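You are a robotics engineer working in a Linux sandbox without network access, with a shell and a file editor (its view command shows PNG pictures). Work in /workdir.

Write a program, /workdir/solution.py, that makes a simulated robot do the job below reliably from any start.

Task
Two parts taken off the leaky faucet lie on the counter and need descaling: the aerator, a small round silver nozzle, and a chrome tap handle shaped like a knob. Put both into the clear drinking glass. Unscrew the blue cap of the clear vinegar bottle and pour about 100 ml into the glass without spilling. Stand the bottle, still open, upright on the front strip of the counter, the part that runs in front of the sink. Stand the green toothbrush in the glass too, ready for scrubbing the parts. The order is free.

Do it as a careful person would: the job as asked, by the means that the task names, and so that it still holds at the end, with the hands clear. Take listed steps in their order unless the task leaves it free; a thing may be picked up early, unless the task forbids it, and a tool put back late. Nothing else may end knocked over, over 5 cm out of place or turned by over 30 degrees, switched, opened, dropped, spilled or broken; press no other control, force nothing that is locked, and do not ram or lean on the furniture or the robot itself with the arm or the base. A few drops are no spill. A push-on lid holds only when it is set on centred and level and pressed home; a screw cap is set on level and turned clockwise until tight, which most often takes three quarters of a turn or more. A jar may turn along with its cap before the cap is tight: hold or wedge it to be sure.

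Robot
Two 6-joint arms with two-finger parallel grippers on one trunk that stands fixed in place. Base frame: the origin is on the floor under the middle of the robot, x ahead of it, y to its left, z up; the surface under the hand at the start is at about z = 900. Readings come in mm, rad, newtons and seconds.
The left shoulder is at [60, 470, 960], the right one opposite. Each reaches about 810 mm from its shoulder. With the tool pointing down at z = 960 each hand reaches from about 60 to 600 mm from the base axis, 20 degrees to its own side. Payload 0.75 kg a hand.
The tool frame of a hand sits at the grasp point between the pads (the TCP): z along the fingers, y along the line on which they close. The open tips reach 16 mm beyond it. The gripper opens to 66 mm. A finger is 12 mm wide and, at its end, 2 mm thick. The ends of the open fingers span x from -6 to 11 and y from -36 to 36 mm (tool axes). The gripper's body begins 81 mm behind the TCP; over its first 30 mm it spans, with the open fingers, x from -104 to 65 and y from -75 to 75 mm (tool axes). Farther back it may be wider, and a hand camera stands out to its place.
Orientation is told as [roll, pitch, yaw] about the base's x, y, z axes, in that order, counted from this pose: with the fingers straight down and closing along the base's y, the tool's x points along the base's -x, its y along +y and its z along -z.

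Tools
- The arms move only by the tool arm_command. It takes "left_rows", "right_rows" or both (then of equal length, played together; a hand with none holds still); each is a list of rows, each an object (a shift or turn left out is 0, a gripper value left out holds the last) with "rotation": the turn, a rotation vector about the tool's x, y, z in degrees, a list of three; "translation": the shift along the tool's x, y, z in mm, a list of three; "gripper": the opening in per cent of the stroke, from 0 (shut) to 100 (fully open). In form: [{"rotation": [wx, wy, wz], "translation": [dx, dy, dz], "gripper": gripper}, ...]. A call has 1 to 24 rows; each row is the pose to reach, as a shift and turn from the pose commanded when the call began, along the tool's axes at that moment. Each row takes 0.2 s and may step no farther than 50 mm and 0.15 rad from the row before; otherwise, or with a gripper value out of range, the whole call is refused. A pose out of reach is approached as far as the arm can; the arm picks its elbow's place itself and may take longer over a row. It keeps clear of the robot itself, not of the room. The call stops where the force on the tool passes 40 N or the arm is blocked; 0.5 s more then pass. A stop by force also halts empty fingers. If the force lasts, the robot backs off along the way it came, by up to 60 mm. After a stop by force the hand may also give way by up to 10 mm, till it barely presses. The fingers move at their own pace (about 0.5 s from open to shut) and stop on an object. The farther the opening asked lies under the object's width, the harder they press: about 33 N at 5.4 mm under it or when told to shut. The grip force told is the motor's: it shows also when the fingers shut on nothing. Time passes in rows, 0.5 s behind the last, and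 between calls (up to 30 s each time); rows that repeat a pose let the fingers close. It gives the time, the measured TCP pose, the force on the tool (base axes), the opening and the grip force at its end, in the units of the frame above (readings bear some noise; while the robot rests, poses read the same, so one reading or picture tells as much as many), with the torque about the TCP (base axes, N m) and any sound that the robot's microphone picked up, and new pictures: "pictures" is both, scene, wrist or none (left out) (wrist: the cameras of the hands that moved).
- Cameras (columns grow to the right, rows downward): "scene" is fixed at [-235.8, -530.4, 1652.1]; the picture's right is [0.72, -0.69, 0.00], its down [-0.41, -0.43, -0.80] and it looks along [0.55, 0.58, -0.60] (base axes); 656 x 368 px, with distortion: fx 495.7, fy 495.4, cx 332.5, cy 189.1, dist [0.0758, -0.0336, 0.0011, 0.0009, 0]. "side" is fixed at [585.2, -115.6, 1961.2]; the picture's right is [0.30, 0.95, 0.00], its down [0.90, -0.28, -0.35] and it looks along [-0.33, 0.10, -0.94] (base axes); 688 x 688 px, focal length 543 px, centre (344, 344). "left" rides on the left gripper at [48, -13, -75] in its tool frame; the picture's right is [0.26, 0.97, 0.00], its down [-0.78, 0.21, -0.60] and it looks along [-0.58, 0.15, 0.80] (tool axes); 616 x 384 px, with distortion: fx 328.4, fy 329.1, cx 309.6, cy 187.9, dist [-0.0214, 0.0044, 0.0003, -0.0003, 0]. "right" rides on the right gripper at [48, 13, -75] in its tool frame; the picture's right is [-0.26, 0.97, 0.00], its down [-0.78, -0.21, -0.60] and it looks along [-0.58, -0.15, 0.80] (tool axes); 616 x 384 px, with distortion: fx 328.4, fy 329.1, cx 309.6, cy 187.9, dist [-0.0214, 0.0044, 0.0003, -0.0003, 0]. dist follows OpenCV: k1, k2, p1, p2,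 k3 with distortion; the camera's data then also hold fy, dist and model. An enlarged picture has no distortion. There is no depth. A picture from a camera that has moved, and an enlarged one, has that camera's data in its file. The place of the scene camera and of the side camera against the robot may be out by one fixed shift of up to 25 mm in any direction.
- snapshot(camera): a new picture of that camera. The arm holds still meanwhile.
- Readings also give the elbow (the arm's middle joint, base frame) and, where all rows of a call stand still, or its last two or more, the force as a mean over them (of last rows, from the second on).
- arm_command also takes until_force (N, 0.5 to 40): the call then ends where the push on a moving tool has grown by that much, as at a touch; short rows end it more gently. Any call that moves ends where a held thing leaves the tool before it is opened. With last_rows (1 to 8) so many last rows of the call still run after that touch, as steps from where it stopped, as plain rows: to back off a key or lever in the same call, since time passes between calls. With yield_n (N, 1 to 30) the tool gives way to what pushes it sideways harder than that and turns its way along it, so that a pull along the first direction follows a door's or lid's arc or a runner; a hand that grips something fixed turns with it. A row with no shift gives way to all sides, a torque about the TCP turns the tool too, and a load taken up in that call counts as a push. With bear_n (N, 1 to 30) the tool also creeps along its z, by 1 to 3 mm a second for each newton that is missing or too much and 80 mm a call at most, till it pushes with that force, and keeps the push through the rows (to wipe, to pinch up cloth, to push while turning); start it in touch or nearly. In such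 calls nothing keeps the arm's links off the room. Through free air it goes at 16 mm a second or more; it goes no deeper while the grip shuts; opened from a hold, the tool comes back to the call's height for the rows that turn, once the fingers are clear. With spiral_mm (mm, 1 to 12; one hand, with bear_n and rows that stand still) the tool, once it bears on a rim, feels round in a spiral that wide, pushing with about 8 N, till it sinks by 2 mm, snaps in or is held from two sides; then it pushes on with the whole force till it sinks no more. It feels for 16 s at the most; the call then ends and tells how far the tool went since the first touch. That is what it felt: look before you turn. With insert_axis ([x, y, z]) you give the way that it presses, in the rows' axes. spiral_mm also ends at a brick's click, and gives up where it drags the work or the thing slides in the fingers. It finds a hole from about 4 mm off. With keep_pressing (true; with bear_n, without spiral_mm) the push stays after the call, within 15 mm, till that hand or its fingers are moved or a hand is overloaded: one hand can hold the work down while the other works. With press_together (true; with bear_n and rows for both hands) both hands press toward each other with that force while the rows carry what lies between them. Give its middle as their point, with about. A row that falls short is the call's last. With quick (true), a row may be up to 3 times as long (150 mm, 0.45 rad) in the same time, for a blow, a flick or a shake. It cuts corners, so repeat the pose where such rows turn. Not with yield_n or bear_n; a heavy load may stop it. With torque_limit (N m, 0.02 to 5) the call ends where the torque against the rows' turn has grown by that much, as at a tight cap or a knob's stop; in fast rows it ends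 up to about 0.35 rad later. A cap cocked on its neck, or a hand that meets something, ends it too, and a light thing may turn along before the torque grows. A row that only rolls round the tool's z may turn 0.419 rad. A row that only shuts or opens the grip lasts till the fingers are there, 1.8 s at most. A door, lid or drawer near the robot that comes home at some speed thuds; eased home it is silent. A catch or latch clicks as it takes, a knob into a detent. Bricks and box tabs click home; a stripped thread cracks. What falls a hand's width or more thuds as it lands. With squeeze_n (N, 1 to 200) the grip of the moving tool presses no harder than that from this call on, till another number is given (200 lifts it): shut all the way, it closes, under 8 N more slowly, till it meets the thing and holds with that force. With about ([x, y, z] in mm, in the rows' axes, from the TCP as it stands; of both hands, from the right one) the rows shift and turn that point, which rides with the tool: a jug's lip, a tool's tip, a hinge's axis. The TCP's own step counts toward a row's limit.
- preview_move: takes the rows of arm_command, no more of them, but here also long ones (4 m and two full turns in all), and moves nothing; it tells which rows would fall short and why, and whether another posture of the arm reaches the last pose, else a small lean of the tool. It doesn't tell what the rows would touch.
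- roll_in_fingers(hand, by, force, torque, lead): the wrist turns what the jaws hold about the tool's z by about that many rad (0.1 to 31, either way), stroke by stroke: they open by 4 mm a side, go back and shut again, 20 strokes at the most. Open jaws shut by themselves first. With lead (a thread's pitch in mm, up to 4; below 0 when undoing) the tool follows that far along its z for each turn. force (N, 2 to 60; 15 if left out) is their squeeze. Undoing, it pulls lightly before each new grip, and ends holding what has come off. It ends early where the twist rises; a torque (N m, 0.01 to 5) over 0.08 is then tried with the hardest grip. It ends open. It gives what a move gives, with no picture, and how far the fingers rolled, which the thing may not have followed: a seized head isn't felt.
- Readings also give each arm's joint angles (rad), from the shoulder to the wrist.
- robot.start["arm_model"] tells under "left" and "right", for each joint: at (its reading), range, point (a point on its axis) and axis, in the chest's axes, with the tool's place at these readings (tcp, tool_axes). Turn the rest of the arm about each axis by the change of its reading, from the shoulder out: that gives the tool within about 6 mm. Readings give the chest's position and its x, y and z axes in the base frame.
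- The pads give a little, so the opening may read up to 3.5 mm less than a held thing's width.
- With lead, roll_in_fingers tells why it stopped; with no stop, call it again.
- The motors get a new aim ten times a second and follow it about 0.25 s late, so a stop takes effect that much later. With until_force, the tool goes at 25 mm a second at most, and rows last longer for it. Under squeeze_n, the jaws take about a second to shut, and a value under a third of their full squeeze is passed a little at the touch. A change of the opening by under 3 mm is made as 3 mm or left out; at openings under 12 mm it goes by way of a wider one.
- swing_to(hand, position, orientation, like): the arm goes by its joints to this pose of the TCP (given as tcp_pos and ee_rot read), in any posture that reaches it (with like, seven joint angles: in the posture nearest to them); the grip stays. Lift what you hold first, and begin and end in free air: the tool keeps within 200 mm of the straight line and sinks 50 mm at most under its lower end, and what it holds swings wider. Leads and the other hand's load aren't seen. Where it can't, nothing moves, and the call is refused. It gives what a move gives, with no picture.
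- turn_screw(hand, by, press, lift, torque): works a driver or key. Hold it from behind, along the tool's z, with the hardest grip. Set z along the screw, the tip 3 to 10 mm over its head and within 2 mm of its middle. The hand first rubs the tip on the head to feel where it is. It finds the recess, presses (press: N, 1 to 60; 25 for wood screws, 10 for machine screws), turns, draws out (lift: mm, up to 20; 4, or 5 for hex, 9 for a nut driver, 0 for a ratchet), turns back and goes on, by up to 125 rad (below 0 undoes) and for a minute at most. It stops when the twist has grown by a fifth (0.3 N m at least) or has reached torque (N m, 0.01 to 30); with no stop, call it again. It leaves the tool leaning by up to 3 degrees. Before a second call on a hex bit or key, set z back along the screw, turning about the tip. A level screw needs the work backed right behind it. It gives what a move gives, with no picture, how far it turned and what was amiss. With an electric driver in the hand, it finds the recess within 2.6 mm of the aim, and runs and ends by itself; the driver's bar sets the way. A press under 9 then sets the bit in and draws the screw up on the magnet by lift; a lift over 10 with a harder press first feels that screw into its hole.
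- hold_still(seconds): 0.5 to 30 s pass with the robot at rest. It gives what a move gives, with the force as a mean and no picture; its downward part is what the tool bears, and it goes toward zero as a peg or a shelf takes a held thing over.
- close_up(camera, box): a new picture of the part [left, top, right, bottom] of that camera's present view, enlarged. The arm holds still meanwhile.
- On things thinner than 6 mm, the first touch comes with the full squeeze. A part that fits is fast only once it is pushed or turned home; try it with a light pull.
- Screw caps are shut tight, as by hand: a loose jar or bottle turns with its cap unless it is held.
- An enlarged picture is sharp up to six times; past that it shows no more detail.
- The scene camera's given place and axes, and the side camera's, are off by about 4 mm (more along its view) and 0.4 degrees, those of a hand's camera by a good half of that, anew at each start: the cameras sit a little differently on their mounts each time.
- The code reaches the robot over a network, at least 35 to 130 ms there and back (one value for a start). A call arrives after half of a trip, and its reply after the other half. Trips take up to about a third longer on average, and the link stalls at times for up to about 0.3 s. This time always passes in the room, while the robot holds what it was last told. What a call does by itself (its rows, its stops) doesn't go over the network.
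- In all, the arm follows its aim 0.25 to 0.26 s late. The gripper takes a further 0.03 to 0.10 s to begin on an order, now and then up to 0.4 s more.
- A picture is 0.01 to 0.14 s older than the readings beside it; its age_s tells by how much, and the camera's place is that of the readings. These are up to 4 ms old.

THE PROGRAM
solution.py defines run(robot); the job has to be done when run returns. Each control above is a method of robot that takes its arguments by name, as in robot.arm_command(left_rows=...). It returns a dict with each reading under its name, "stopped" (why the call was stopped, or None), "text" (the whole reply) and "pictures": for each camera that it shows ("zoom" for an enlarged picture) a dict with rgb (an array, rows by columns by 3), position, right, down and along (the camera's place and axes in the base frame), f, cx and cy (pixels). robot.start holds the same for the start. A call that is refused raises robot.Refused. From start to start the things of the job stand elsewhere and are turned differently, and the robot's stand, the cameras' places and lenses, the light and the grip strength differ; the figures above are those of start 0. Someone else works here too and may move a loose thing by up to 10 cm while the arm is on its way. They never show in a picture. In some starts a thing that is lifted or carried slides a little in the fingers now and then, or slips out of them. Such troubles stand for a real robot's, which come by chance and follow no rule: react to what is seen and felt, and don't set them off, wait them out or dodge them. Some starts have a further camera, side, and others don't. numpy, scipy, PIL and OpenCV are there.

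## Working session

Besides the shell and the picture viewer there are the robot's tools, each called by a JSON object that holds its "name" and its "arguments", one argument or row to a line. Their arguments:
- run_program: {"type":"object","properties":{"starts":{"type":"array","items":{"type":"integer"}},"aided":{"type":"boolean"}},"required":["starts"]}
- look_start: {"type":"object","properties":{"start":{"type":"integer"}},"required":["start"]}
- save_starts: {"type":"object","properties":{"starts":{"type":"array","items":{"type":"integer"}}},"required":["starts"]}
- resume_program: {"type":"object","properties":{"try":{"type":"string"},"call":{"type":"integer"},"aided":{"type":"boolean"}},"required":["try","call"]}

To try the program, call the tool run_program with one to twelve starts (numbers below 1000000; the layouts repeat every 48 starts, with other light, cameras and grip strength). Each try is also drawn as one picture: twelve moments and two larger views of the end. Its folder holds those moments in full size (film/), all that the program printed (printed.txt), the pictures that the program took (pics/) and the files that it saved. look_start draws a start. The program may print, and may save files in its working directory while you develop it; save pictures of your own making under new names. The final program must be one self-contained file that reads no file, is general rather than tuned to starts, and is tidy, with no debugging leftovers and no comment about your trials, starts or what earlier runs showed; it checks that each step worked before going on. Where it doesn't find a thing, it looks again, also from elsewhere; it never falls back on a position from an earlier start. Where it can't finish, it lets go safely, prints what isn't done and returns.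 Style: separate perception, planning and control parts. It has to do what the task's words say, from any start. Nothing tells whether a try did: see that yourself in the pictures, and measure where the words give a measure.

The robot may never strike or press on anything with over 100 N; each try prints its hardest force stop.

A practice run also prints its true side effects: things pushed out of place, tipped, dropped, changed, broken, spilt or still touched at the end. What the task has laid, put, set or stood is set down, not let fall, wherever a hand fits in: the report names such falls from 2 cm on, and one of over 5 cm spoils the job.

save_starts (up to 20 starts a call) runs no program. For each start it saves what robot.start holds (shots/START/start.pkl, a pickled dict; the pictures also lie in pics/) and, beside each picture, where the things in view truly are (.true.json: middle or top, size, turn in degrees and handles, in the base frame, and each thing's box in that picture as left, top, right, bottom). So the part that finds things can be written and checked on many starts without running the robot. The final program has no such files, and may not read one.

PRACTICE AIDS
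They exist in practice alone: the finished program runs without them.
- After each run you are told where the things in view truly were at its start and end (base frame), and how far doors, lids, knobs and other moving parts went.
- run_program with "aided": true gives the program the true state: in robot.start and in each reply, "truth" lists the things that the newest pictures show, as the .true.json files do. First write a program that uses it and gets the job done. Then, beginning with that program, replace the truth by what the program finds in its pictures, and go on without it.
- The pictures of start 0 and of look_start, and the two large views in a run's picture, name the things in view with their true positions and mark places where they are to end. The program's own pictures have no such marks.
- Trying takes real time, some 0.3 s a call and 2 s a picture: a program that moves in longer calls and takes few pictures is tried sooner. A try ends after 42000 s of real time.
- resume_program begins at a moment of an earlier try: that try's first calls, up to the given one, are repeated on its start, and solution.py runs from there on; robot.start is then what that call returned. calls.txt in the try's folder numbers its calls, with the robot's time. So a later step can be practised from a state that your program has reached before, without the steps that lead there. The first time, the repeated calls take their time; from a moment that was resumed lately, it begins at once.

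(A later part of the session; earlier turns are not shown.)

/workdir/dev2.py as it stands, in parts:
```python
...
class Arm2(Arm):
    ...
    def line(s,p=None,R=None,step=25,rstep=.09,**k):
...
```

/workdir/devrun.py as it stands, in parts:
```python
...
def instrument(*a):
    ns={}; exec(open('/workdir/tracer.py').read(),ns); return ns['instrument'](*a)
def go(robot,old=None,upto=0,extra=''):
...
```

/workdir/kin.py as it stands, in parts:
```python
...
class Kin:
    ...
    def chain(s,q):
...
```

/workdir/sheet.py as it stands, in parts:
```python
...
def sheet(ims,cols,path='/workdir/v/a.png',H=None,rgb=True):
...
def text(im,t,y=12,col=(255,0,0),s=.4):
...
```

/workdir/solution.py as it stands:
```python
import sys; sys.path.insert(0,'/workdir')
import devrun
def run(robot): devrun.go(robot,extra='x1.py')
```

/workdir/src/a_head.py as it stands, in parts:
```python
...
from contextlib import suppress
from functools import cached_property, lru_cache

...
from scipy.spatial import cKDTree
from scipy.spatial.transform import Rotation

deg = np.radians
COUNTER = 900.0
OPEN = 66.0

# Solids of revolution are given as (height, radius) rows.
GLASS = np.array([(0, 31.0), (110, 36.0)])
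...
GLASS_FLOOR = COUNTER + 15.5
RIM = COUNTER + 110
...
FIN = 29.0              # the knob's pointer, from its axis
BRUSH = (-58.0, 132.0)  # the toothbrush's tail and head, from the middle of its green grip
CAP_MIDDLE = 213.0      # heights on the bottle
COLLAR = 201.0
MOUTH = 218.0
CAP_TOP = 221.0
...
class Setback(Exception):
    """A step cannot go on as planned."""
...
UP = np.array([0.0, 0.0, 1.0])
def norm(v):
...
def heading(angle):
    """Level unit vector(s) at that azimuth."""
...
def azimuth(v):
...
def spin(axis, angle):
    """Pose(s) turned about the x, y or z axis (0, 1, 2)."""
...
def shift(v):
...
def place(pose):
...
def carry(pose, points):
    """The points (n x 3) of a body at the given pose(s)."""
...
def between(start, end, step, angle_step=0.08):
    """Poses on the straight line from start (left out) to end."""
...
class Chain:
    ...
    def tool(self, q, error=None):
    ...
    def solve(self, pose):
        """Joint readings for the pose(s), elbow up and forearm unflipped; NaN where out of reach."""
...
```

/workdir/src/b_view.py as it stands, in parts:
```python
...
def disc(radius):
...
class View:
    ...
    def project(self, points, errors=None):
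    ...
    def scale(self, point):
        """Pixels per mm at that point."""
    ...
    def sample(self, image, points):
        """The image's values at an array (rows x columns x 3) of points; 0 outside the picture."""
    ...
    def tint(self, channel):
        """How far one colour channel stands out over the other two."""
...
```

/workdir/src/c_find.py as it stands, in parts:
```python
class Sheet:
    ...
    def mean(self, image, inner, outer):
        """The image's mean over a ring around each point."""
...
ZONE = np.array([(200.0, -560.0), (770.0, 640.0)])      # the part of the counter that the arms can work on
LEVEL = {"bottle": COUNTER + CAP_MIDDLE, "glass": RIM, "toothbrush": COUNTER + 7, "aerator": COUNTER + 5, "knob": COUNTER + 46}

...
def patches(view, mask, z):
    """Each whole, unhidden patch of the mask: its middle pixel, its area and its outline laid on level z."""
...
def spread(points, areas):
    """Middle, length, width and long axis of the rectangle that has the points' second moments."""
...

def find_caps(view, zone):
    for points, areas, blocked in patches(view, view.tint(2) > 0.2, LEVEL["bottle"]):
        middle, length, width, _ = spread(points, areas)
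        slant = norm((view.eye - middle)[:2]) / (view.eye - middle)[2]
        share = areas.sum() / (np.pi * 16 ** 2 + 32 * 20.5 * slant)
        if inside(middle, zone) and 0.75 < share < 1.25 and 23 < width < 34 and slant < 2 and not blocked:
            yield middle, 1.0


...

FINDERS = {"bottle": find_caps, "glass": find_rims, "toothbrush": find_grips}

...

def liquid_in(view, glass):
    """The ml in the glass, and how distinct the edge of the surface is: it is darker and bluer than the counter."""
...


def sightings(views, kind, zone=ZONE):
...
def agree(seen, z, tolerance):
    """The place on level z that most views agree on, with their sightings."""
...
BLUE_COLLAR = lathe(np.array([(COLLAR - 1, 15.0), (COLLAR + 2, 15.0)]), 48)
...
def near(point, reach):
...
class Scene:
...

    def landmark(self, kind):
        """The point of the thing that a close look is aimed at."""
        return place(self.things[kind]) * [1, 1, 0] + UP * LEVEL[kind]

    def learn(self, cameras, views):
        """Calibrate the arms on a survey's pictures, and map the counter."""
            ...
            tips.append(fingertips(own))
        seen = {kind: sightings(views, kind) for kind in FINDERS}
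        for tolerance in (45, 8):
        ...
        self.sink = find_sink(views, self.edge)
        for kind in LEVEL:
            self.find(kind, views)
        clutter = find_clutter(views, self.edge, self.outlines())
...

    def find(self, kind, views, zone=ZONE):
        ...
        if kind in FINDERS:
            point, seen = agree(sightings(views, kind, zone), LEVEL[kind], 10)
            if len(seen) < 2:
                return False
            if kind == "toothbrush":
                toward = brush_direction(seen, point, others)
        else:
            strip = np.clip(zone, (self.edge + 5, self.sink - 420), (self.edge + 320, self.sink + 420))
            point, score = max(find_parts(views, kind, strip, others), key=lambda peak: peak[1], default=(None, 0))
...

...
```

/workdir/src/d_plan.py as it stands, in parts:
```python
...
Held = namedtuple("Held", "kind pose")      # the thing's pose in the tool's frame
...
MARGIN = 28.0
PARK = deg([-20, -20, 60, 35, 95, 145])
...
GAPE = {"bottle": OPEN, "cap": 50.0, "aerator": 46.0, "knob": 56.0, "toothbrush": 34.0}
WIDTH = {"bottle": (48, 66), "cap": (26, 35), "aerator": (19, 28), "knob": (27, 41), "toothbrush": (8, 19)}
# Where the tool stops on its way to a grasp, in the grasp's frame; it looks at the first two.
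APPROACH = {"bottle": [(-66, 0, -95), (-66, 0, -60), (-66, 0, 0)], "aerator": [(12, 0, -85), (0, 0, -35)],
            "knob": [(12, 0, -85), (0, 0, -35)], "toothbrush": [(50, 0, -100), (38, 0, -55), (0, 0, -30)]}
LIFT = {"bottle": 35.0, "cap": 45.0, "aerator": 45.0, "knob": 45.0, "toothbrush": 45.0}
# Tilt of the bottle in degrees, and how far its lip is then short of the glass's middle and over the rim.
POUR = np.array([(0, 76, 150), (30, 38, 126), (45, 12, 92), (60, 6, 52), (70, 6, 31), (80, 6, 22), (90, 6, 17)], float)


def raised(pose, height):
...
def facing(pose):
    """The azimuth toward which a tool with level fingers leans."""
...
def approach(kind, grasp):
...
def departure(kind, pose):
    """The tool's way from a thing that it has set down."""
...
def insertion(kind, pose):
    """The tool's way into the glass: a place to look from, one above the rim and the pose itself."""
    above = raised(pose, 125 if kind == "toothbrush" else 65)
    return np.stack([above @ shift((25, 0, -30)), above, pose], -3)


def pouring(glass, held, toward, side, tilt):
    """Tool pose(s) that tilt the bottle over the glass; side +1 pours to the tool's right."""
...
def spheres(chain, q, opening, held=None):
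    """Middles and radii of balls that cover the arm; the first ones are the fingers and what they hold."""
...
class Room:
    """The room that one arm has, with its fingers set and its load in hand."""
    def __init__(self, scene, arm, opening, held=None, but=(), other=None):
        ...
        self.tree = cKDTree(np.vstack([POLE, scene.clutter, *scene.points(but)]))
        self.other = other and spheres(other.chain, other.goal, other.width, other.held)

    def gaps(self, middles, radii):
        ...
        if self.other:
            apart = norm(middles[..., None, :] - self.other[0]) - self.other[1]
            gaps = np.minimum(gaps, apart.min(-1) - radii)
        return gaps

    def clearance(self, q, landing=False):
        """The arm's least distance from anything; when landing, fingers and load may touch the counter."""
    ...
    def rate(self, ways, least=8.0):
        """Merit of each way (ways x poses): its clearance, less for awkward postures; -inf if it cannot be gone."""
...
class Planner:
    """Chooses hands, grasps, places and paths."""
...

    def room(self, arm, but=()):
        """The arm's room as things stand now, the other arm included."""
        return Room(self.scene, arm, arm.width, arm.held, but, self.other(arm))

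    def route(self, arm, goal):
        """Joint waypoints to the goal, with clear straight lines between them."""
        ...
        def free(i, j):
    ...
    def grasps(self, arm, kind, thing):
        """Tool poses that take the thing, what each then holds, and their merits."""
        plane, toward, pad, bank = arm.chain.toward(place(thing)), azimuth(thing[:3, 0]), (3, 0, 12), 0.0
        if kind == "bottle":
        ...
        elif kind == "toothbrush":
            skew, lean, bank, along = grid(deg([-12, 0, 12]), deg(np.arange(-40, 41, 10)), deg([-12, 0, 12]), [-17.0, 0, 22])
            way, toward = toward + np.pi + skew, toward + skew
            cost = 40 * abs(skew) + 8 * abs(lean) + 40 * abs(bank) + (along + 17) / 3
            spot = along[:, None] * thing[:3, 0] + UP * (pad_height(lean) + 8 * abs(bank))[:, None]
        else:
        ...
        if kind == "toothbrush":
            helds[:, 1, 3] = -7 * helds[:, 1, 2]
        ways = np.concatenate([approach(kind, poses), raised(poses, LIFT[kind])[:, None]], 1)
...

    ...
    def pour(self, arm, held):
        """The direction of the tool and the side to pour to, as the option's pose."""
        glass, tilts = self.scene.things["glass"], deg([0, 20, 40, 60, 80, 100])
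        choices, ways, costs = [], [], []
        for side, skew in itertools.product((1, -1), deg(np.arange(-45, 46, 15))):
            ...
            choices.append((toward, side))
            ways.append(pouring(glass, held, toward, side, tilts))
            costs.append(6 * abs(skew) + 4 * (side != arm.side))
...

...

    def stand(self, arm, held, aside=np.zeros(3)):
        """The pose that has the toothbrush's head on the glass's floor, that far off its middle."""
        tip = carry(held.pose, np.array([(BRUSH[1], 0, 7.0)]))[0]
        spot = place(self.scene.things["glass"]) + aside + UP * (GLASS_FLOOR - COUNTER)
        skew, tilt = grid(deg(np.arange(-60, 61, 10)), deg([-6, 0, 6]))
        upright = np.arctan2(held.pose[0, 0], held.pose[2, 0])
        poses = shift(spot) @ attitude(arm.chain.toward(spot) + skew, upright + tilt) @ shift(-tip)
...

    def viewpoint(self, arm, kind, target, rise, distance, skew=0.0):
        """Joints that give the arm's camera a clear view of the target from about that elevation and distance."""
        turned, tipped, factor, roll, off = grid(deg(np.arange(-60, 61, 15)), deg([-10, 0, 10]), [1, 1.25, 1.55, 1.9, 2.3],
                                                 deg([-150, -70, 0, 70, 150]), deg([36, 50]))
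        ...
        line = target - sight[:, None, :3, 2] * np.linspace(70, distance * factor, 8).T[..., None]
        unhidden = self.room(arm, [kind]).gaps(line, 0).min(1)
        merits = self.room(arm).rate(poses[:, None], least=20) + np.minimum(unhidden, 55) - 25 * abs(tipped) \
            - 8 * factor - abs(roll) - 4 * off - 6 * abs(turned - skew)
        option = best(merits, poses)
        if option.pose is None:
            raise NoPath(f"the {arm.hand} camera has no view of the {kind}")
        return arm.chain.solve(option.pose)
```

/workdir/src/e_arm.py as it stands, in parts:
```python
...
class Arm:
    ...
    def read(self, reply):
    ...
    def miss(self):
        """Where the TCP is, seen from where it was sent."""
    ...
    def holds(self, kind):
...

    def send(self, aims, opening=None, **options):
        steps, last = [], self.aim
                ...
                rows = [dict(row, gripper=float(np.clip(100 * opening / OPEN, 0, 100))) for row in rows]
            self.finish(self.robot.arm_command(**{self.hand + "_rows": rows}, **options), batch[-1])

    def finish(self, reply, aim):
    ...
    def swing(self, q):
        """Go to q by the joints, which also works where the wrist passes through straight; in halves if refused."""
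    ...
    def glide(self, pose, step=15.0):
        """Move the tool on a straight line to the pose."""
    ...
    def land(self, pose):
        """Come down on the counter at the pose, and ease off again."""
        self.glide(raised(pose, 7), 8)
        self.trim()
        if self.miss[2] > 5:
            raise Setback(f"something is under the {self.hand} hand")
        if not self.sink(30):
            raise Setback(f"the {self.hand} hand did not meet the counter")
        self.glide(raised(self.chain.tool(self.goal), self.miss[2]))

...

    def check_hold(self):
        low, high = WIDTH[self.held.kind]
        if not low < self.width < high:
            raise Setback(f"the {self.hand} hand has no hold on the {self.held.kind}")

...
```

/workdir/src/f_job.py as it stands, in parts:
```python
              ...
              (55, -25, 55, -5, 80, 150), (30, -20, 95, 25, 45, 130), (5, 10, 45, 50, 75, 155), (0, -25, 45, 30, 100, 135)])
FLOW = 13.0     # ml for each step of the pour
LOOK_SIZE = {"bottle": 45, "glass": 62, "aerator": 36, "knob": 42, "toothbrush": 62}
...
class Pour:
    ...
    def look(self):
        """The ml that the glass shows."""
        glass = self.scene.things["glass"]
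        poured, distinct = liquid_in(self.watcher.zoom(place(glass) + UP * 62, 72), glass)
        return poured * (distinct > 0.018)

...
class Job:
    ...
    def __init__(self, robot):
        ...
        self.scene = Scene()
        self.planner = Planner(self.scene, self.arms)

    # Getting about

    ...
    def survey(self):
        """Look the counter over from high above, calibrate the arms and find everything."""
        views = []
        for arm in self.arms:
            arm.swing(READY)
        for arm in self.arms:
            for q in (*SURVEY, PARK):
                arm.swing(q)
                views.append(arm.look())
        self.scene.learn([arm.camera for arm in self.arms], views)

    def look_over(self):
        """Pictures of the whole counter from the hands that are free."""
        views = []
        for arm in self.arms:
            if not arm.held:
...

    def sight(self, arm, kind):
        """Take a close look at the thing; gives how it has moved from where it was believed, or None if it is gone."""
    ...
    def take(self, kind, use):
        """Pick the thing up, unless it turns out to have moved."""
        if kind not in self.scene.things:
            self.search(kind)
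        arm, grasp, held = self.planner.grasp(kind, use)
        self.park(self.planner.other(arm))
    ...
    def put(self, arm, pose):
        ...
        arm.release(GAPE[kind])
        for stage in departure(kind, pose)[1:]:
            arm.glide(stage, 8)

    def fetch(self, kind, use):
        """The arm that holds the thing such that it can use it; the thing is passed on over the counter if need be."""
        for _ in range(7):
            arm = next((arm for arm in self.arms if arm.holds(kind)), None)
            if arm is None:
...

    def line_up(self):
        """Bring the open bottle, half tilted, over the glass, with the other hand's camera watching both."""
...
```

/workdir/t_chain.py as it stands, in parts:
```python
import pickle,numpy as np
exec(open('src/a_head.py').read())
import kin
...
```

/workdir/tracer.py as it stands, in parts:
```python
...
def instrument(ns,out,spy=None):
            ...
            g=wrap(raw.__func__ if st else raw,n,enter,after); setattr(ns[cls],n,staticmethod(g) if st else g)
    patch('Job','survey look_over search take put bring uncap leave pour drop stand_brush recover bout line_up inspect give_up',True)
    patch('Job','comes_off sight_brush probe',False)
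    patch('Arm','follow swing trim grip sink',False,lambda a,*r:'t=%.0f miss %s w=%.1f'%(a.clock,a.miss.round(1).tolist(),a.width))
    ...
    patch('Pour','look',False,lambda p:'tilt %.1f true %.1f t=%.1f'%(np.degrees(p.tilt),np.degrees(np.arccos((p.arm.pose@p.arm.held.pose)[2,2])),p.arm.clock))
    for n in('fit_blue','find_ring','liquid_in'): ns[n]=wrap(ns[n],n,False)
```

```bash
cd /workdir && export OMP_NUM_THREADS=1 OPENBLAS_NUM_THREADS=1 && cat > t1.py <<'E'
from sv import *
arms,V,sc=learned('027_start0')
T=sc.things['toothbrush']; ims=[]
a,b=np.meshgrid(np.arange(-70,145,.2),np.arange(-18,18,.2))
for c,v in V.items():
    if c>284: break
    P=carry(T,np.dstack([a,b,0*a+7]).reshape(-1,3)).reshape(*a.shape,3)
    px=v.project(P[::20,::20]); ok=((px>0)&(px<v.lens.size)).all(-1).mean()
    if ok>.5 and v.scale(P[90,500])>1.0:
        im=v.sample(v.rgb,P); 
        for x in range(-60,141,20): cv2.line(im,(int((x+70)*5),0),(int((x+70)*5),10),(255,0,0))
        ims.append(text(im,'%d %s'%(c,((v.eye-place(T))@T[:3,:3]).round()),170,s=.5))
print(len(ims)); sheet(ims[-6:],1)
print(LAY[0]['toothbrush'])
E
python t1.py; ls v | head -60
```

```text
3
{'name': 'toothbrush', 'centre': [345.0, 217.0, 908.0], 'size': [190.0, 15.0, 17.0], 'yaw': 114.0, 'tilt': 0, 'foot_top_z': [900.0, 917.0], 'handles': [[361.0, 182.0, 904.0]], 'box': [-5, -10, 113, 30]}
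a.png
b.png
m1.png
m2.png
p0.png
p1.png
```

View /workdir/v/a.png

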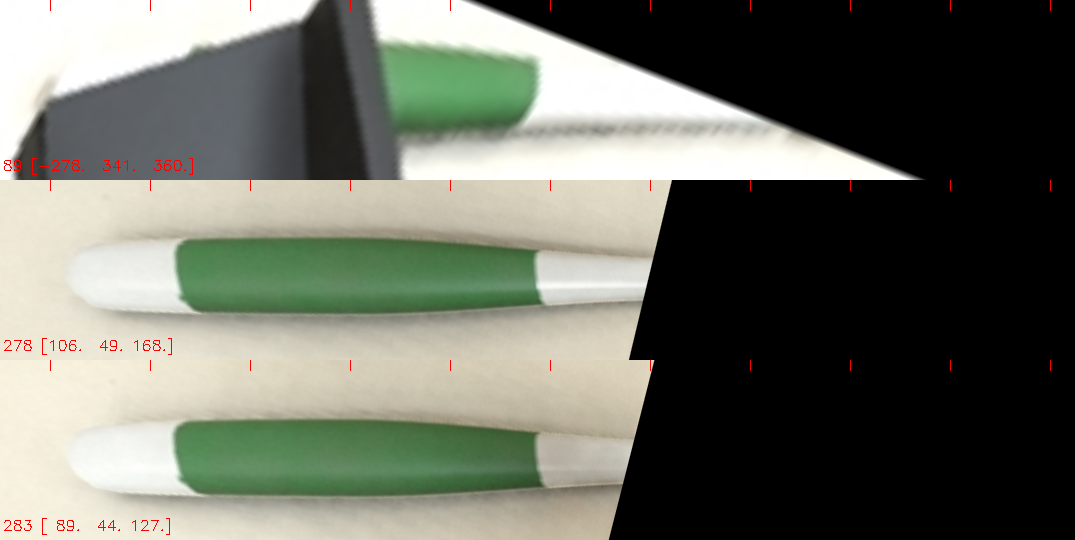

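```bash
cd /workdir && cp -r src src_old1 && python - <<'E'
def edit(p,*pairs):
    s=open(p).read()
    for a,b in pairs:
        assert s.count(a)==1,(p,a,s.count(a)); s=s.replace(a,b)
    open(p,'w').write(s)
edit('src/a_head.py',
("from scipy.spatial.transform import Rotation","from scipy.spatial.distance import cdist\nfrom scipy.spatial.transform import Rotation"),
("BRUSH = (-58.0, 132.0)  # the toothbrush's tail and head, from the middle of its green grip\n",
 "BRUSH = (-58.0, 132.0)  # the toothbrush's tail and head, from the middle of its green grip\nTAIL = np.array([(BRUSH[0], 0, 4.0)])\nGREEN = np.array([(-35.0, 0, 4.5), (35.0, 0, 4.5)])\n"),
)
edit('src/c_find.py',
('''LEVEL = {"bottle": COUNTER + CAP_MIDDLE, "glass": RIM, "toothbrush": COUNTER + 7, "aerator": COUNTER + 5, "knob": COUNTER + 46}''',
'''THINGS = ("bottle", "glass", "toothbrush", "aerator", "knob")
LEVEL = {"bottle": COUNTER + CAP_MIDDLE, "open bottle": COUNTER + COLLAR, "glass": RIM, "toothbrush": COUNTER + 7,
         "aerator": COUNTER + 5, "knob": COUNTER + 46}'''),
('''def find_caps(view, zone):
    for points, areas, blocked in patches(view, view.tint(2) > 0.2, LEVEL["bottle"]):
        middle, length, width, _ = spread(points, areas)
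        slant = norm((view.eye - middle)[:2]) / (view.eye - middle)[2]
        share = areas.sum() / (np.pi * 16 ** 2 + 32 * 20.5 * slant)
''','''def find_blue(level, radius, height, view, zone):
    """The places where a blue cylinder of that size stands out at that level."""
    for points, areas, blocked in patches(view, view.tint(2) > 0.2, level):
        middle, length, width, _ = spread(points, areas)
        slant = norm((view.eye - middle)[:2]) / (view.eye - middle)[2]
        share = areas.sum() / (np.pi * radius ** 2 + 2 * radius * height * slant)
'''),
('''FINDERS = {"bottle": find_caps, "glass": find_rims, "toothbrush": find_grips}''',
'''FINDERS = {"bottle": partial(find_blue, LEVEL["bottle"], 16, 20.5), "open bottle": partial(find_blue, LEVEL["open bottle"], 15, 4),
           "glass": find_rims, "toothbrush": find_grips}'''),
('''def liquid_in(view, glass):''','''def green_bar(view, points, reach):
    """Pixels of the ends of the largest green patch that begins within reach (mm) of the points; None if there is none."""
    count, labels, stats, _ = cv2.connectedComponentsWithStats(cv2.morphologyEx((view.tint(1) > 0.13).astype(np.uint8), cv2.MORPH_OPEN, disc(1)))
    scale = view.scale(points.mean(0))
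    for label in 1 + np.argsort(-stats[1:, 4]):
        pixels = np.argwhere(labels == label)[:, ::-1].astype(float)
        middle, length, width, axis = spread(pixels, np.ones(len(pixels)))
        if 25 < length / scale < 95 and 5 < width / scale < 19 and cdist(view.project(points), pixels).min() < reach * scale:
            return middle + np.outer([-0.5, 0.5], axis[:2]) * length
    return None


def fit_brush(view, tool, held):
    """The toothbrush's pose in the tool's frame, as it has slid and swivelled between the pads; None if it is not seen."""
    ends = green_bar(view, carry(tool @ held, GREEN), 70)
    if ends is None:
        return None
    ends = ends[np.argsort(-norm(ends - view.project(carry(tool, PAD[None]))))]
    scale = view.scale(place(tool))

    def moved(x):
        return shift(PAD + x[:3]) @ spin(1, x[3]) @ shift(-PAD) @ held

    def misses(x):
        return np.r_[(view.project(carry(tool @ moved(x), GREEN)) - ends).ravel() / scale, x / [12, 3, 4, 0.25]]

    fit = least_squares(misses, np.zeros(4))
    return moved(fit.x) if abs(fit.fun[:4]).max() < 6 else None


def liquid_in(view, glass):'''),
('''        seen = {kind: sightings(views, kind) for kind in FINDERS}''','''        seen = {kind: sightings(views, kind) for kind in THINGS if kind in FINDERS}'''),
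('''        for kind in LEVEL:
            self.find''','''        for kind in THINGS:
            self.find'''),
('''            point, seen = agree(sightings(views, kind, zone), LEVEL[kind], 10)
''','''            looks = self.looks(kind)
            point, seen = agree(sightings(views, looks, zone), LEVEL[looks], 10)
'''),
('''    def landmark(self, kind):''','''    def looks(self, kind):
        return "open bottle" if kind == "bottle" and not self.capped else kind

    def landmark(self, kind):'''),
("UP * LEVEL[kind]\n","UP * LEVEL[self.looks(kind)]\n"),
)
edit('src/a_head.py',("cached_property, lru_cache","cached_property, lru_cache, partial"),
("OPEN = 66.0\n","OPEN = 66.0\nPAD = np.array([3.0, 0.0, 12.0])    # the point between the fingertips, in the tool's frame\n"))
edit('src/d_plan.py',
('"toothbrush": (8, 19)}','"toothbrush": (2, 17)}'),
('"toothbrush": [(50, 0, -100), (38, 0, -55), (0, 0, -30)]','"toothbrush": [(105, 0, -100), (93, 0, -55), (0, 0, -30)]'),
("POUR = np.array([(0, 76, 150), (30, 38, 126)","POUR = np.array([(0, 76, 235), (30, 38, 135)"),
('''    above = raised(pose, 125 if kind == "toothbrush" else 65)
    return np.stack([above @ shift((25, 0, -30)), above, pose], -3)
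''','''    if kind == "toothbrush":
        return np.stack([raised(pose, 140), pose], -3)
    return np.stack([raised(pose, 65) @ shift((25, 0, -30)), raised(pose, 65), pose], -3)
'''),
('''    """The tool's way into the glass: a place to look from, one above the rim and the pose itself."""''',
 '''    """The tool's way into the glass, from above the rim; for a part it begins at a place to look from."""'''),
('''        self.other = other and spheres(other.chain, other.goal, other.width, other.held)
''','''        self.other = other
'''),
('''            apart = norm(middles[..., None, :] - self.other[0]) - self.other[1]
            gaps = np.minimum(gaps, apart.min(-1) - radii)
''','''            for balls in self.other[0]:
                gaps = np.minimum(gaps, (cdist(middles.reshape(-1, 3), balls) - self.other[1]).min(1).reshape(gaps.shape) - radii)
'''),
('''    def room(self, arm, but=()):
        """The arm's room as things stand now, the other arm included."""
        return Room(self.scene, arm, arm.width, arm.held, but, self.other(arm))
''','''    def room(self, arm, but=(), sweep=()):
        """The arm's room as things stand now, with the other arm where it is and in the postures of its sweep."""
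        other = self.other(arm)
        return Room(self.scene, arm, arm.width, arm.held, but, spheres(other.chain, np.array([other.goal, *sweep]), other.width, other.held))
'''),
("azimuth(thing[:3, 0]), (3, 0, 12), 0.0","azimuth(thing[:3, 0]), PAD, 0.0"),
('''deg([-12, 0, 12]), [-17.0, 0, 22])
            way, toward = toward + np.pi + skew, toward + skew
            cost = 40 * abs(skew) + 8 * abs(lean) + 40 * abs(bank) + (along + 17) / 3
''','''deg([-12, 0, 12]), [64.0, 72, 84])
            way = toward = toward + skew
            cost = 40 * abs(skew) + 8 * abs(lean) + 40 * abs(bank) + abs(along - 72) / 3
'''),
("helds[:, 1, 3] = -7 * helds[:, 1, 2]","helds[:, 1, 3] = -4 * helds[:, 1, 2]"),
('''    def stand(self, arm, held, aside=np.zeros(3)):
        """The pose that has the toothbrush's head on the glass's floor, that far off its middle."""
        tip = carry(held.pose, np.array([(BRUSH[1], 0, 7.0)]))[0]
        spot = place(self.scene.things["glass"]) + aside + UP * (GLASS_FLOOR - COUNTER)
''','''    def stand(self, arm, held):
        """The pose that has the toothbrush upright, with its tail on the middle of the glass's floor."""
        tip = carry(held.pose, TAIL)[0]
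        spot = place(self.scene.things["glass"]) + UP * (GLASS_FLOOR - COUNTER)
'''),
("upright = np.arctan2(held.pose[0, 0], held.pose[2, 0])","upright = np.arctan2(-held.pose[0, 0], -held.pose[2, 0])"),
('''    def viewpoint(self, arm, kind, target, rise, distance, skew=0.0):
        """Joints that give the arm's camera a clear view of the target from about that elevation and distance."""
''','''    def viewpoint(self, arm, height, sweep):
        """Joints that give the arm's camera a clear, slanting view of the glass at that height, all through the other's sweep."""
        target, rise, distance = place(self.scene.things["glass"]) + UP * height, deg(30), 230
'''),
('''        unhidden = self.room(arm, [kind]).gaps(line, 0).min(1)
        merits = self.room(arm).rate(poses[:, None], least=20)''','''        unhidden = self.room(arm, ["glass"], sweep).gaps(line, 0).min(1)
        merits = self.room(arm, sweep=sweep).rate(poses[:, None], least=20)'''),
("6 * abs(turned - skew)","6 * abs(turned)"),
("has no view of the {kind}","has no view of the glass"),
)
edit('src/e_arm.py',
('''            self.finish(self.robot.arm_command(**{self.hand + "_rows": rows}, **options), batch[-1])
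''','''            try:
                reply = self.robot.arm_command(**{self.hand + "_rows": rows})
            except self.robot.Refused as refusal:
                self.goal = self.q
                raise Setback(f"the {self.hand} arm refused: {refusal}") from refusal
            self.finish(reply, batch[-1])
'''),
("def send(self, aims, opening=None, **options):","def send(self, aims, opening=None):"),
('''        self.glide(raised(pose, 7), 8)
        self.trim()
        if self.miss[2] > 5:
            raise Setback(f"something is under the {self.hand} hand")
        if not self.sink(30):
''','''        self.glide(raised(pose, 20 if self.held else 7), 8)
        self.trim()
        if self.miss[2] > 5:
            raise Setback(f"something is under the {self.hand} hand")
        if not self.sink(45):
'''),
('''    def check_hold(self):
        low, high = WIDTH[self.held.kind]
        if not low < self.width < high:
''','''    def has_hold(self):
        low, high = WIDTH[self.held.kind]
        return low < self.width < high

    def check_hold(self):
        if not self.has_hold():
'''),
)
edit('src/f_job.py',
('''        views = []
        for arm in self.arms:
            arm.swing(READY)
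        for arm in self.arms:
            for q in (*SURVEY, PARK):
                arm.swing(q)
                views.append(arm.look())
        self.scene.learn([arm.camera for arm in self.arms], views)
''','''        views, aside = [], next(self.asides)
        for arm in self.arms:
            arm.swing(READY)
        for arm in self.arms:
            for q in (*SURVEY + aside, PARK):
                arm.swing(q)
                views.append(arm.look())
        self.scene.learn([arm.camera for arm in self.arms], views)
        for kind in THINGS:
            with suppress(Setback):
                self.locate(kind)
'''),
('''        """Pictures of the whole counter from the hands that are free."""
        views = []
''','''        """Pictures of the whole counter from the hands that are free, from other places each time."""
        views, aside = [], next(self.asides)
'''),
('''                for q in (*SURVEY, PARK):
                    with suppress''','''                for q in (*SURVEY + aside, PARK):
                    with suppress'''),
('''    def sight(self, arm, kind):''','''    def locate(self, kind):
        if kind not in self.scene.things:
            self.search(kind)

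    def sight(self, arm, kind):'''),
('''        if kind not in self.scene.things:
            self.search(kind)
        arm, grasp''','''        self.locate(kind)
        arm, grasp'''),
('''        for _ in range(7):
''','''        self.locate("glass")
        for _ in range(7):
'''),
('''        self.planner = Planner(self.scene, self.arms)
''','''        self.planner = Planner(self.scene, self.arms)
        self.asides = itertools.cycle(ASIDES)
'''),
('''FLOW = 13.0''','''ASIDES = deg([(0, 0, 0, 0, 0, 0), (-8, 0, 0, 0, 0, 0), (0, 8, -8, 0, 6, 0)])
FLOW = 13.0'''),
('''        for stage in departure(kind, pose)[1:]:
            arm.glide(stage, 8)
''','''        for stage in departure(kind, pose)[1:]:
            arm.glide(stage, 8)
        if kind == "bottle" and self.sight(arm, kind) is None:
            self.search(kind)
'''),
)
s=open('src/f_job.py').read()
a=s.index("    def line_up(self):")
s=s[:a]+'''    def watch(self, arm, way, height):
        """Take the arm to the start of its way and the other hand's camera to the glass; tells whether the glass is there."""
        watcher, glass = self.planner.other(arm), self.scene.things["glass"]
        self.park(watcher)
        watcher.grip(OPEN)
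        self.reach(arm, way[0])
        self.go(watcher, self.planner.viewpoint(watcher, height, arm.chain.solve(way)))
        moved = self.sight(watcher, "glass")
        if moved is None:
            self.search("glass")
        return moved is not None and norm(place(moved @ glass - glass)) < 12

    def line_up(self):
        """Bring the open bottle over the glass, with the other hand's camera watching both."""
        for _ in range(4):
            arm = self.fetch("bottle", self.planner.pour)
            pour = Pour(self.scene, arm, self.planner.other(arm), *self.planner.pour(arm, arm.held).pose)
            if self.watch(arm, pour.pose(POUR_TILTS), 105):
                return pour
        raise Setback("the glass does not stay in its place")

    def pour(self):
        if self.scene.capped:
            raise Setback("the bottle is still shut")
        pour = self.line_up()
        try:
            pour.tip(deg(56), deg(3))
            self.sight_held(pour.arm, pour.watcher, BLUE_COLLAR)
            moved = self.sight(pour.watcher, "glass")
            if moved is None:
                raise Setback("the glass is gone from under the bottle")
            pour.dose()
        finally:
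            pour.right()

    def drop(self, kind):
        arm, way = self.bring(kind, self.planner.drop)
        arm.glide(way[-1], 6)
        arm.check_hold()
        if norm(arm.miss) > 8:
            raise Setback(f"the {kind} does not go into the glass")
        arm.release(arm.width + 9)
        arm.glide(way[1], 8)
        arm.glide(way[0])
        if self.sight(arm, "glass") is None:
            self.search("glass")

    def offer_brush(self):
        """Hold the toothbrush over the glass, with the other hand's camera watching both; gives the arm."""
        for _ in range(5):
            arm = self.fetch("toothbrush", self.planner.stand)
            way = insertion("toothbrush", self.planner.stand(arm, arm.held).pose)
            if self.watch(arm, between(raised(way[0], 1), way[1], 45), 135):
                arm.trim()
                before = carry(arm.held.pose, TAIL)
                view = self.planner.other(arm).zoom(carry(arm.pose @ arm.held.pose, GREEN).mean(0), 85)
                held = fit_brush(view, arm.pose, arm.held.pose)
                if held is None:
                    raise Setback("the toothbrush is not to be seen in the hand")
                arm.held = Held("toothbrush", held)
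                if norm(carry(held, TAIL) - before) < 15:
                    return arm
        raise Setback("the toothbrush cannot be lined up with the glass")

    @staticmethod
    def probe(arm, pose):
        """Lower the toothbrush toward the pose till it meets something; gives how far its tail is then over the glass's floor."""
        arm.glide(raised(pose, OVER_PARTS), 6)
        arm.trim()
        arm.sink(OVER_PARTS + 16, 4)
        return carry(arm.pose @ arm.held.pose, TAIL)[0, 2] - GLASS_FLOOR

    def stand_brush(self):
        """Feel along the glass's wall for a gap beside the parts, and let go of the toothbrush there."""
        arm = self.offer_brush()
        watcher, glass = self.planner.other(arm), self.scene.things["glass"]
        tail = carry(arm.pose @ arm.held.pose, TAIL)[0]
        middle = shift(place(glass) + UP * (GLASS_FLOOR - COUNTER) - tail) @ arm.pose
        arm.glide(raised(middle, 115), 8)
        arm.trim()
        arm.glide(raised(middle, OVER_PARTS), 6)
        gaps = []
        for angle in deg([0, 180, 90, 270, 45, 225, 135, 315]):
            pose = shift(heading(facing(middle) + angle) * (24.5 - 2.5 * abs(np.sin(angle)))) @ middle
            gaps.append((self.probe(arm, pose), pose))
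            watcher.zoom(place(glass) + UP * 75, 90)
            if gaps[-1][0] < 17:
                break
            arm.glide(raised(pose, OVER_PARTS), 6)
        else:
            if self.probe(arm, min(gaps, key=lambda gap: gap[0])[1]) > 32:
                raise Setback("the toothbrush finds no gap beside the parts")
        arm.glide(raised(arm.chain.tool(arm.goal), arm.miss[2]))
        arm.release(arm.width + 12)
        arm.release(GAPE["toothbrush"])
        arm.glide(departure("toothbrush", arm.chain.tool(arm.goal))[1], 5)
        arm.wait(2)
        inside = place(glass) + UP * np.array([[70.0], [95.0]])
        if green_bar(watcher.zoom(inside[0], 90), inside, 30) is None:
            raise Setback("the toothbrush is not to be seen in the glass")

    # Setbacks

    def recover(self):
        """Open hands that have no proper hold, and draw the arms back from whatever they are near."""
        for arm in self.arms:
            with suppress(Setback):
                arm.wait(1)
                if arm.held and (not arm.has_hold() or arm.holds("cap") and self.scene.capped):
                    arm.release(max(arm.width + 9, WIDTH[arm.held.kind][1]))
                for _ in range(6):
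                    if self.planner.room(arm).clearance(arm.goal) > MARGIN:
                        break
                    pose = arm.chain.tool(arm.goal)
                    arm.glide(raised(pose, 25) if arm.held else pose @ shift(-UP * 25), 8)

    def attempt(self, step, *things):
        """Do the step, beginning it anew after a setback; tells whether it got done."""
        for _ in range(4):
            try:
                step(*things)
                return True
            except Setback as setback:
                print(f"Setback: {setback}.")
                self.recover()
        return False

    def clear_hands(self):
        for arm in self.arms:
            if arm.held:
                self.attempt(self.leave, arm.held.kind)

    def withdraw(self):
        for arm in self.arms:
            self.park(arm)


def run(robot):
    job, undone = Job(robot), []
    if not job.attempt(job.survey):
        print("Nothing is done: the things on the counter were not found.")
        return
    for task, *step in (("unscrewing the cap", job.uncap), ("setting the cap down", job.leave, "cap"),
                        ("pouring the vinegar", job.pour), ("standing the bottle in front of the sink", job.leave, "bottle"),
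                        ("putting the aerator into the glass", job.drop, "aerator"),
                        ("putting the tap handle into the glass", job.drop, "knob"),
                        ("standing the toothbrush in the glass", job.stand_brush)):
        if not job.attempt(*step):
            undone.append(task)
            job.clear_hands()
    job.attempt(job.withdraw)
    print("Not done: " + "; ".join(undone) + "." if undone else "The job is done.")
'''
s=s.replace("FLOW = 13.0","OVER_PARTS = 76.0   # mm over the glass's floor\nFLOW = 13.0")
open('src/f_job.py','w').write(s)
edit('src/d_plan.py',('''        glass, tilts = self.scene.things["glass"], deg([0, 20, 40, 60, 80, 100])
''','''        glass = self.scene.things["glass"]
'''),("ways.append(pouring(glass, held, toward, side, tilts))","ways.append(pouring(glass, held, toward, side, POUR_TILTS))"),
("(90, 6, 17)], float)\n","(90, 6, 17)], float)\nPOUR_TILTS = deg([0, 20, 40, 60, 80, 100])\n"))
edit('tracer.py',("'comes_off sight_brush probe'","'comes_off probe watch'"),("'liquid_in'","'liquid_in','fit_brush','green_bar'"),("line_up inspect give_up","line_up offer_brush clear_hands withdraw"))
open('solution.py','w').write("import sys; sys.path.insert(0,'/workdir')\nimport devrun\ndef run(robot): devrun.go(robot)\n")
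E
cat t_plan.py
```

```text
from sv import *
import time,sys
ST=pickle.load(open('/workdir/shots/0/start.pkl','rb'))
def scene_of(s):
    L=LAY[s%48]; sc=Scene(); top=L.get('counter front strip',{'top':[435,-50]})['top']; sc.edge=top[0]-140; sc.sink=top[1]
    for k in LEVEL:
        t=L[NAMES[k]]; c=np.array(t['centre']); yaw=deg(t['yaw'])
        if k=='toothbrush': c=c-37*heading(yaw)
        if k=='knob': c=c-4*heading(yaw)
        sc.things[k]=standing(c,yaw)
    if 'scrubbing brush' in L:
        t=L['scrubbing brush']; sc.clutter=carry(standing(np.array(t['centre']),deg(t['yaw'])),np.stack(grid(np.arange(-90,91,10.),np.arange(-40,41,10.),np.arange(5,90,10.)),-1))
    return sc
def d(p): 
    return 'az%.0f lean%.0f'%(np.degrees(facing(p)),np.degrees(np.arctan2(-p[2,0],-p[2,2])))
if __name__=='__main__':
  for s in (map(int,sys.argv[1:]) if sys.argv[1:] else range(48)):
    sc=scene_of(s); r=types.SimpleNamespace(start=ST); arms=[Arm(r,h) for h in('left','right')]; P=Planner(sc,arms); out=[]; t=time.time()
    for a in arms: a.goal=a.q=PARK
    for kind,use in(('bottle',P.pour),('aerator',P.drop),('knob',P.drop),('toothbrush',P.stand)):
        try:
            for i in range(3):
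                arm,pose,held=P.grasp(kind,use); o=use(arm,held)
                if o.pose is not None: break
                o=P.relay(arm,held,use); sc.things[kind]=o.pose@held.pose; out.append('RELAY%.0f'%o.merit)
            m=P.grasps(arm,kind,sc.things[kind]); m=m[2][np.argmin(abs(m[0]-pose).sum((1,2)))]
            out.append(f'{kind[:2]}:{arm.hand[0]} {m:.0f}/{o.merit:.0f}')
            del sc.things[kind]
            if kind=='bottle':
                out.append('st%.0f'%P.station(arm,held).merit); c=Held('cap',shift((0,0,18))@spin(1,np.pi)); o=P.rest(P.other(arm),c); sc.things['cap']=o.pose@c.pose
                o=P.rest(arm,held); sc.things['bottle']=o.pose@held.pose; out.append('rest%.0f'%o.merit)
            elif kind!='toothbrush': out.append('z%.0f l%.0f'%(carry(o.pose@held.pose,SHAPES[kind])[:,2].min(),np.degrees(np.arccos(-o.pose[2,2]))))
        except Setback as e: out.append('FAIL '+str(e))
    print(s,'%.0fs'%(time.time()-t),*out,flush=True)
```

```bash
cd /workdir && export OMP_NUM_THREADS=1 OPENBLAS_NUM_THREADS=1 && python - <<'E'
s=open('t_plan.py').read()
s=s.replace("for k in LEVEL:","for k in THINGS:")
s=s.replace("""            del sc.things[kind]
""","""            del sc.things[kind]
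            if kind in('bottle','toothbrush'):
                way=pouring(sc.things['glass'],held,*o.pose,POUR_TILTS) if kind=='bottle' else between(raised(o.pose,141),o.pose,45)
                qs=arm.chain.solve(way); arm.held=held; arm.goal=qs[0]; w=P.other(arm); arm.width=WIDTH[kind][1]
                try:
                    q=P.viewpoint(w,105 if kind=='bottle' else 135,qs); P.route(w,q); e=place(w.camera.pose(q))-place(sc.things['glass'])-UP*105
                    out.append('V%.0f/%.0f/%.0f'%(norm(e),np.degrees(np.arcsin(e[2]/norm(e))),np.degrees(wrap(azimuth(-e)-facing(way[0])))))
                except Setback as e: out.append('NOVIEW '+str(e))
                arm.held=None; arm.goal=PARK; arm.width=66
""")
open('t_plan.py','w').write(s)
E
(python t_plan.py $(seq 0 2 47) > /tmp/p0.txt 2>&1 &  python t_plan.py $(seq 1 2 47) > /tmp/p1.txt 2>&1; wait); sort -n /tmp/p0.txt /tmp/p1.txt | sed 's/ z[0-9]* l[0-9]*//g'
```

```text
0 1s bo:l 28/25 V230/30/93 st54 rest67 ae:r 28/22 kn:r 20/21 to:l 21/22 V246/36/147
1 1s bo:l 23/28 V230/30/98 st54 rest86 ae:r 26/20 kn:r 23/21 to:l 22/28 V246/36/109
2 2s bo:l 28/28 V230/30/94 st54 rest80 ae:r 27/19 kn:r 22/21 to:l 22/28 V246/36/104
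3 1s bo:l 28/24 V230/30/89 st54 rest73 ae:r 28/21 kn:r 21/23 to:l 4/23 V246/36/133
4 1s bo:l 28/23 V230/30/86 st54 rest83 ae:r 23/21 kn:r 23/23 to:l 18/27 V246/36/139
5 1s bo:r 27/27 V230/30/-90 st54 rest63 ae:r 27/20 kn:r 22/19 to:l 22/22 V242/27/110
6 1s bo:l 22/28 V230/30/99 st54 rest80 ae:r 28/21 kn:r 21/22 to:l 22/28 V246/36/139
7 2s bo:l 28/27 V230/30/96 st54 rest80 ae:r 27/20 kn:r 18/23 to:l 12/28 V246/36/151
8 1s bo:l 28/23 V230/30/88 st54 rest91 ae:r 28/21 kn:r 24/21 to:l 24/16 V242/27/97
9 1s bo:l 28/26 V230/30/99 st54 rest81 ae:r 6/24 kn:r 24/22 to:l 22/28 V246/36/153
10 1s bo:l 28/25 V230/30/90 st54 rest85 ae:r 28/20 kn:r 19/22 to:l 22/28 V246/36/99
11 1s bo:l 28/27 V230/30/109 st54 rest91 ae:r 28/25 kn:r 23/25 to:l 22/28 V246/36/164
12 2s bo:r 28/26 V230/30/-84 st52 rest71 ae:r 28/19 kn:r 18/21 to:l 22/24 V242/27/109
13 1s bo:l 28/23 V230/30/79 st54 rest65 ae:r 26/9 kn:r 20/16 to:l 19/15 V242/27/107
14 1s bo:r 20/27 V230/30/-61 st54 rest70 ae:r 28/21 kn:r 19/23 to:l -3/14 V246/36/112
15 1s bo:r 24/27 V287/30/-79 st54 rest59 ae:r 28/20 kn:r 23/20 to:l 22/21 V246/36/109
16 2s bo:l 27/28 V230/30/95 st51 rest67 ae:r 24/20 kn:l 19/23 to:l 14/21 V246/36/105
17 1s bo:r 28/27 V230/30/-93 st54 rest65 ae:r 24/25 kn:r 20/21 to:l 25/19 V242/27/106
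18 8s bo:r 26/23 V230/30/-53 st54 rest64 ae:r 20/5 kn:r 15/16 RELAY-11 to:r 10/15 V299/25/-87
19 8s RELAY21 bo:r 28/23 V288/30/-143 st54 rest82 ae:r 2/23 kn:r 21/24 RELAY-26 to:r 2/19 V372/34/-116
20 7s bo:r 28/27 V230/30/-55 st54 rest72 ae:r 27/21 kn:r 18/23 RELAY10 to:r 22/23 V242/27/-95
21 1s bo:l 28/25 V230/30/90 st54 rest76 ae:r 24/21 kn:r 11/21 to:l 8/26 V246/36/159
22 2s bo:l 28/23 V230/30/84 st54 rest63 ae:r 27/19 kn:r 19/19 to:l 22/22 V246/36/102
23 1s bo:r 21/23 V230/20/-170 st54 rest70 ae:r 27/22 kn:r 23/24 to:l 22/27 V246/36/99
24 1s bo:l 28/24 V230/30/85 st54 rest69 ae:r 25/20 kn:r 18/19 to:l 22/23 V242/27/109
25 1s bo:l 28/25 V230/30/92 st54 rest68 ae:r 28/21 kn:r 21/22 to:l 16/27 V246/36/146
26 1s bo:l 28/26 V230/30/92 st54 rest87 ae:r 28/20 kn:r 24/21 to:l 22/28 V246/36/102
27 8s bo:r 28/28 V288/30/-64 st54 rest80 ae:r 27/21 kn:r 23/22 RELAY3 to:r 10/28 V299/25/-90
28 1s bo:l 16/24 V230/30/97 st54 rest53 ae:r 28/21 kn:r 19/21 to:l 7/15 V242/27/102
29 1s bo:l 28/25 V230/30/100 st54 rest91 ae:r 9/25 kn:r 24/23 to:l 22/28 V246/36/154
30 1s bo:l 28/23 V230/30/85 st54 rest74 ae:r 24/20 kn:r 19/21 to:l 9/27 V246/36/109
31 1s bo:l 28/25 V230/30/92 st54 rest71 ae:r 28/21 kn:r 22/21 to:l 22/23 V246/36/137
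32 1s bo:l 28/19 V230/20/164 st54 rest72 ae:r 25/21 kn:r 7/21 to:l 22/27 V246/36/141
33 1s bo:l 28/22 V230/30/90 st54 rest68 ae:r 28/22 kn:r 22/24 to:l 24/13 V242/27/103
34 2s bo:r 24/27 V230/30/-89 st51 rest71 ae:r 27/21 kn:r 18/23 to:l 22/28 V246/36/99
35 4s bo:l 18/28 V287/30/83 st52 rest71 RELAY-5 ae:l 2/22 kn:l 18/23 to:l 26/19 V242/27/109
36 1s bo:r 28/28 V287/30/-83 st54 rest67 ae:r 25/21 kn:r 19/23 to:l 24/21 V246/36/139
37 1s bo:l 28/26 V230/30/89 st54 rest78 ae:r 28/20 kn:r 20/20 to:l 9/28 V246/36/143
38 1s bo:l 26/26 V230/30/87 st54 rest63 ae:r 26/19 kn:r 19/21 to:l 22/26 V242/27/126
39 11s bo:r 25/27 V230/30/-56 st54 rest70 ae:r 27/20 kn:r 22/22 RELAY10 to:r 22/23 V299/25/-96
40 1s bo:r -0/24 V230/30/-103 st54 rest70 ae:r 26/12 kn:l 20/23 to:l 16/25 V246/36/112
41 2s bo:r 24/25 V230/30/-65 st54 rest78 ae:r 26/16 kn:r 19/18 FAIL no hand can take the toothbrush
42 1s bo:r 28/28 V230/30/-87 st54 rest68 ae:r 28/21 kn:r 22/23 to:l 22/23 V246/36/153
43 1s bo:l 28/25 V230/30/97 st54 rest89 ae:r 28/23 kn:r 25/20 to:l 22/28 V246/36/151
44 1s bo:l 28/26 V230/30/101 st54 rest91 ae:r 28/24 kn:r 25/25 to:l 19/26 V246/36/155
45 1s bo:l 28/27 V230/30/103 st54 rest86 ae:r 28/23 kn:r 24/20 to:l 21/28 V246/36/158
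46 1s bo:l 17/27 V230/30/95 st54 rest49 ae:r 28/21 kn:r 20/23 FAIL no hand can take the toothbrush
47 1s bo:r 27/27 V287/30/-87 st54 rest69 ae:r 28/23 kn:r 24/20 to:l 21/18 V246/36/158
```

```bash
cd /workdir && export OMP_NUM_THREADS=1 OPENBLAS_NUM_THREADS=1 && cat > t1.py <<'E'
from t_plan import *
for s in range(48):
    sc=scene_of(s); T=sc.things['toothbrush']; e=carry(T,np.array([(-58,0,0),(0,0,0),(72,0,0),(132,0,0.)]))
    if e[:,0].min()<sc.edge+20 or s in(41,46,18,19): print(s,'edge',sc.edge,e[:,:2].round().tolist(),'glass',place(sc.things['glass'])[:2], LAY[s].get('scrubbing brush',{}).get('centre'))
for s in(41,46):
    sc=scene_of(s); r=types.SimpleNamespace(start=ST); arms=[Arm(r,h) for h in('left','right')]; P=Planner(sc,arms)
    for k in('aerator','knob','bottle'): del sc.things[k]
    for a in arms:
        poses,helds,m=P.grasps(a,'toothbrush',sc.things['toothbrush']); ways=np.concatenate([approach('toothbrush', poses), raised(poses, 45)[:, None]], 1)
        q=a.chain.solve(ways); print(s,a.hand,(m>-np.inf).sum(),m.max(),(~np.isnan(q).any(-1)).sum(0), P.stand(a,Held('toothbrush',helds[121])).merit)
        ok=~np.isnan(q[:,3]).any(-1)
        if ok.any(): print(np.degrees(q[ok][len(q[ok])//2]))
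E
python t1.py
```

```text
1 edge 295.0 [[418.0, 341.0], [384.0, 294.0], [341.0, 236.0], [306.0, 187.0]] glass [398.  13.] [610.0, 478.0, 942.0]
7 edge 245.0 [[246.0, 214.0], [303.0, 202.0], [373.0, 187.0], [432.0, 174.0]] glass [412.  -2.] [503.0, 453.0, 942.0]
8 edge 245.0 [[263.0, 442.0], [308.0, 405.0], [364.0, 360.0], [411.0, 322.0]] glass [468. -98.] [506.0, 553.0, 942.0]
10 edge 345.0 [[504.0, 308.0], [454.0, 278.0], [393.0, 239.0], [342.0, 208.0]] glass [457. -38.] [660.0, 460.0, 942.0]
12 edge 245.0 [[394.0, 243.0], [346.0, 211.0], [286.0, 170.0], [236.0, 137.0]] glass [496. -33.] [560.0, 454.0, 942.0]
15 edge 295.0 [[446.0, 304.0], [396.0, 274.0], [335.0, 235.0], [284.0, 204.0]] glass [530. -90.] [610.0, 433.0, 942.0]
18 edge 395.0 [[447.0, 216.0], [473.0, 268.0], [506.0, 332.0], [533.0, 386.0]] glass [ 644. -103.] None
19 edge 395.0 [[540.0, 236.0], [564.0, 288.0], [595.0, 354.0], [620.0, 408.0]] glass [ 520. -190.] None
25 edge 245.0 [[421.0, 218.0], [371.0, 246.0], [309.0, 282.0], [257.0, 312.0]] glass [442. -52.] [513.0, 403.0, 942.0]
41 edge 445.0 [[614.0, 327.0], [557.0, 314.0], [487.0, 298.0], [428.0, 285.0]] glass [ 644. -176.] None
44 edge 295.0 [[460.0, 324.0], [403.0, 335.0], [333.0, 349.0], [274.0, 360.0]] glass [379. -88.] [536.0, 453.0, 942.0]
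46 edge 295 [[562.0, 153.0], [504.0, 155.0], [432.0, 157.0], [372.0, 159.0]] glass [417. -12.] [578.0, 403.0, 942.0]
41 left 117 26.110402726182773 [117 141 215 230 216] -inf
[[   nan    nan    nan    nan    nan    nan]
 [  16.4   39.6   46.9    0.    93.6 -150.6]
 [  22.1   21.6   81.8    0.    76.5 -144.9]
 [  22.1   23.2   85.2    0.    71.5 -144.9]
 [  22.1   21.    79.9    0.    79.1 -144.9]]
41 right 0 -inf [0 0 0 0 0] 19.10773268416082
46 left 101 23.997103556044582 [101 121 197 215 202] 20.530887650573415
[[   nan    nan    nan    nan    nan    nan]
 [   nan    nan    nan    nan    nan    nan]
 [  39.7   28.1   71.3    0.    80.5 -142.3]
 [  39.7   29.5   75.     0.    75.6 -142.3]
 [  39.7   27.7   69.2    0.    83.1 -142.3]]
46 right 0 -inf [0 0 0 0 0] 20.801432038990285
```

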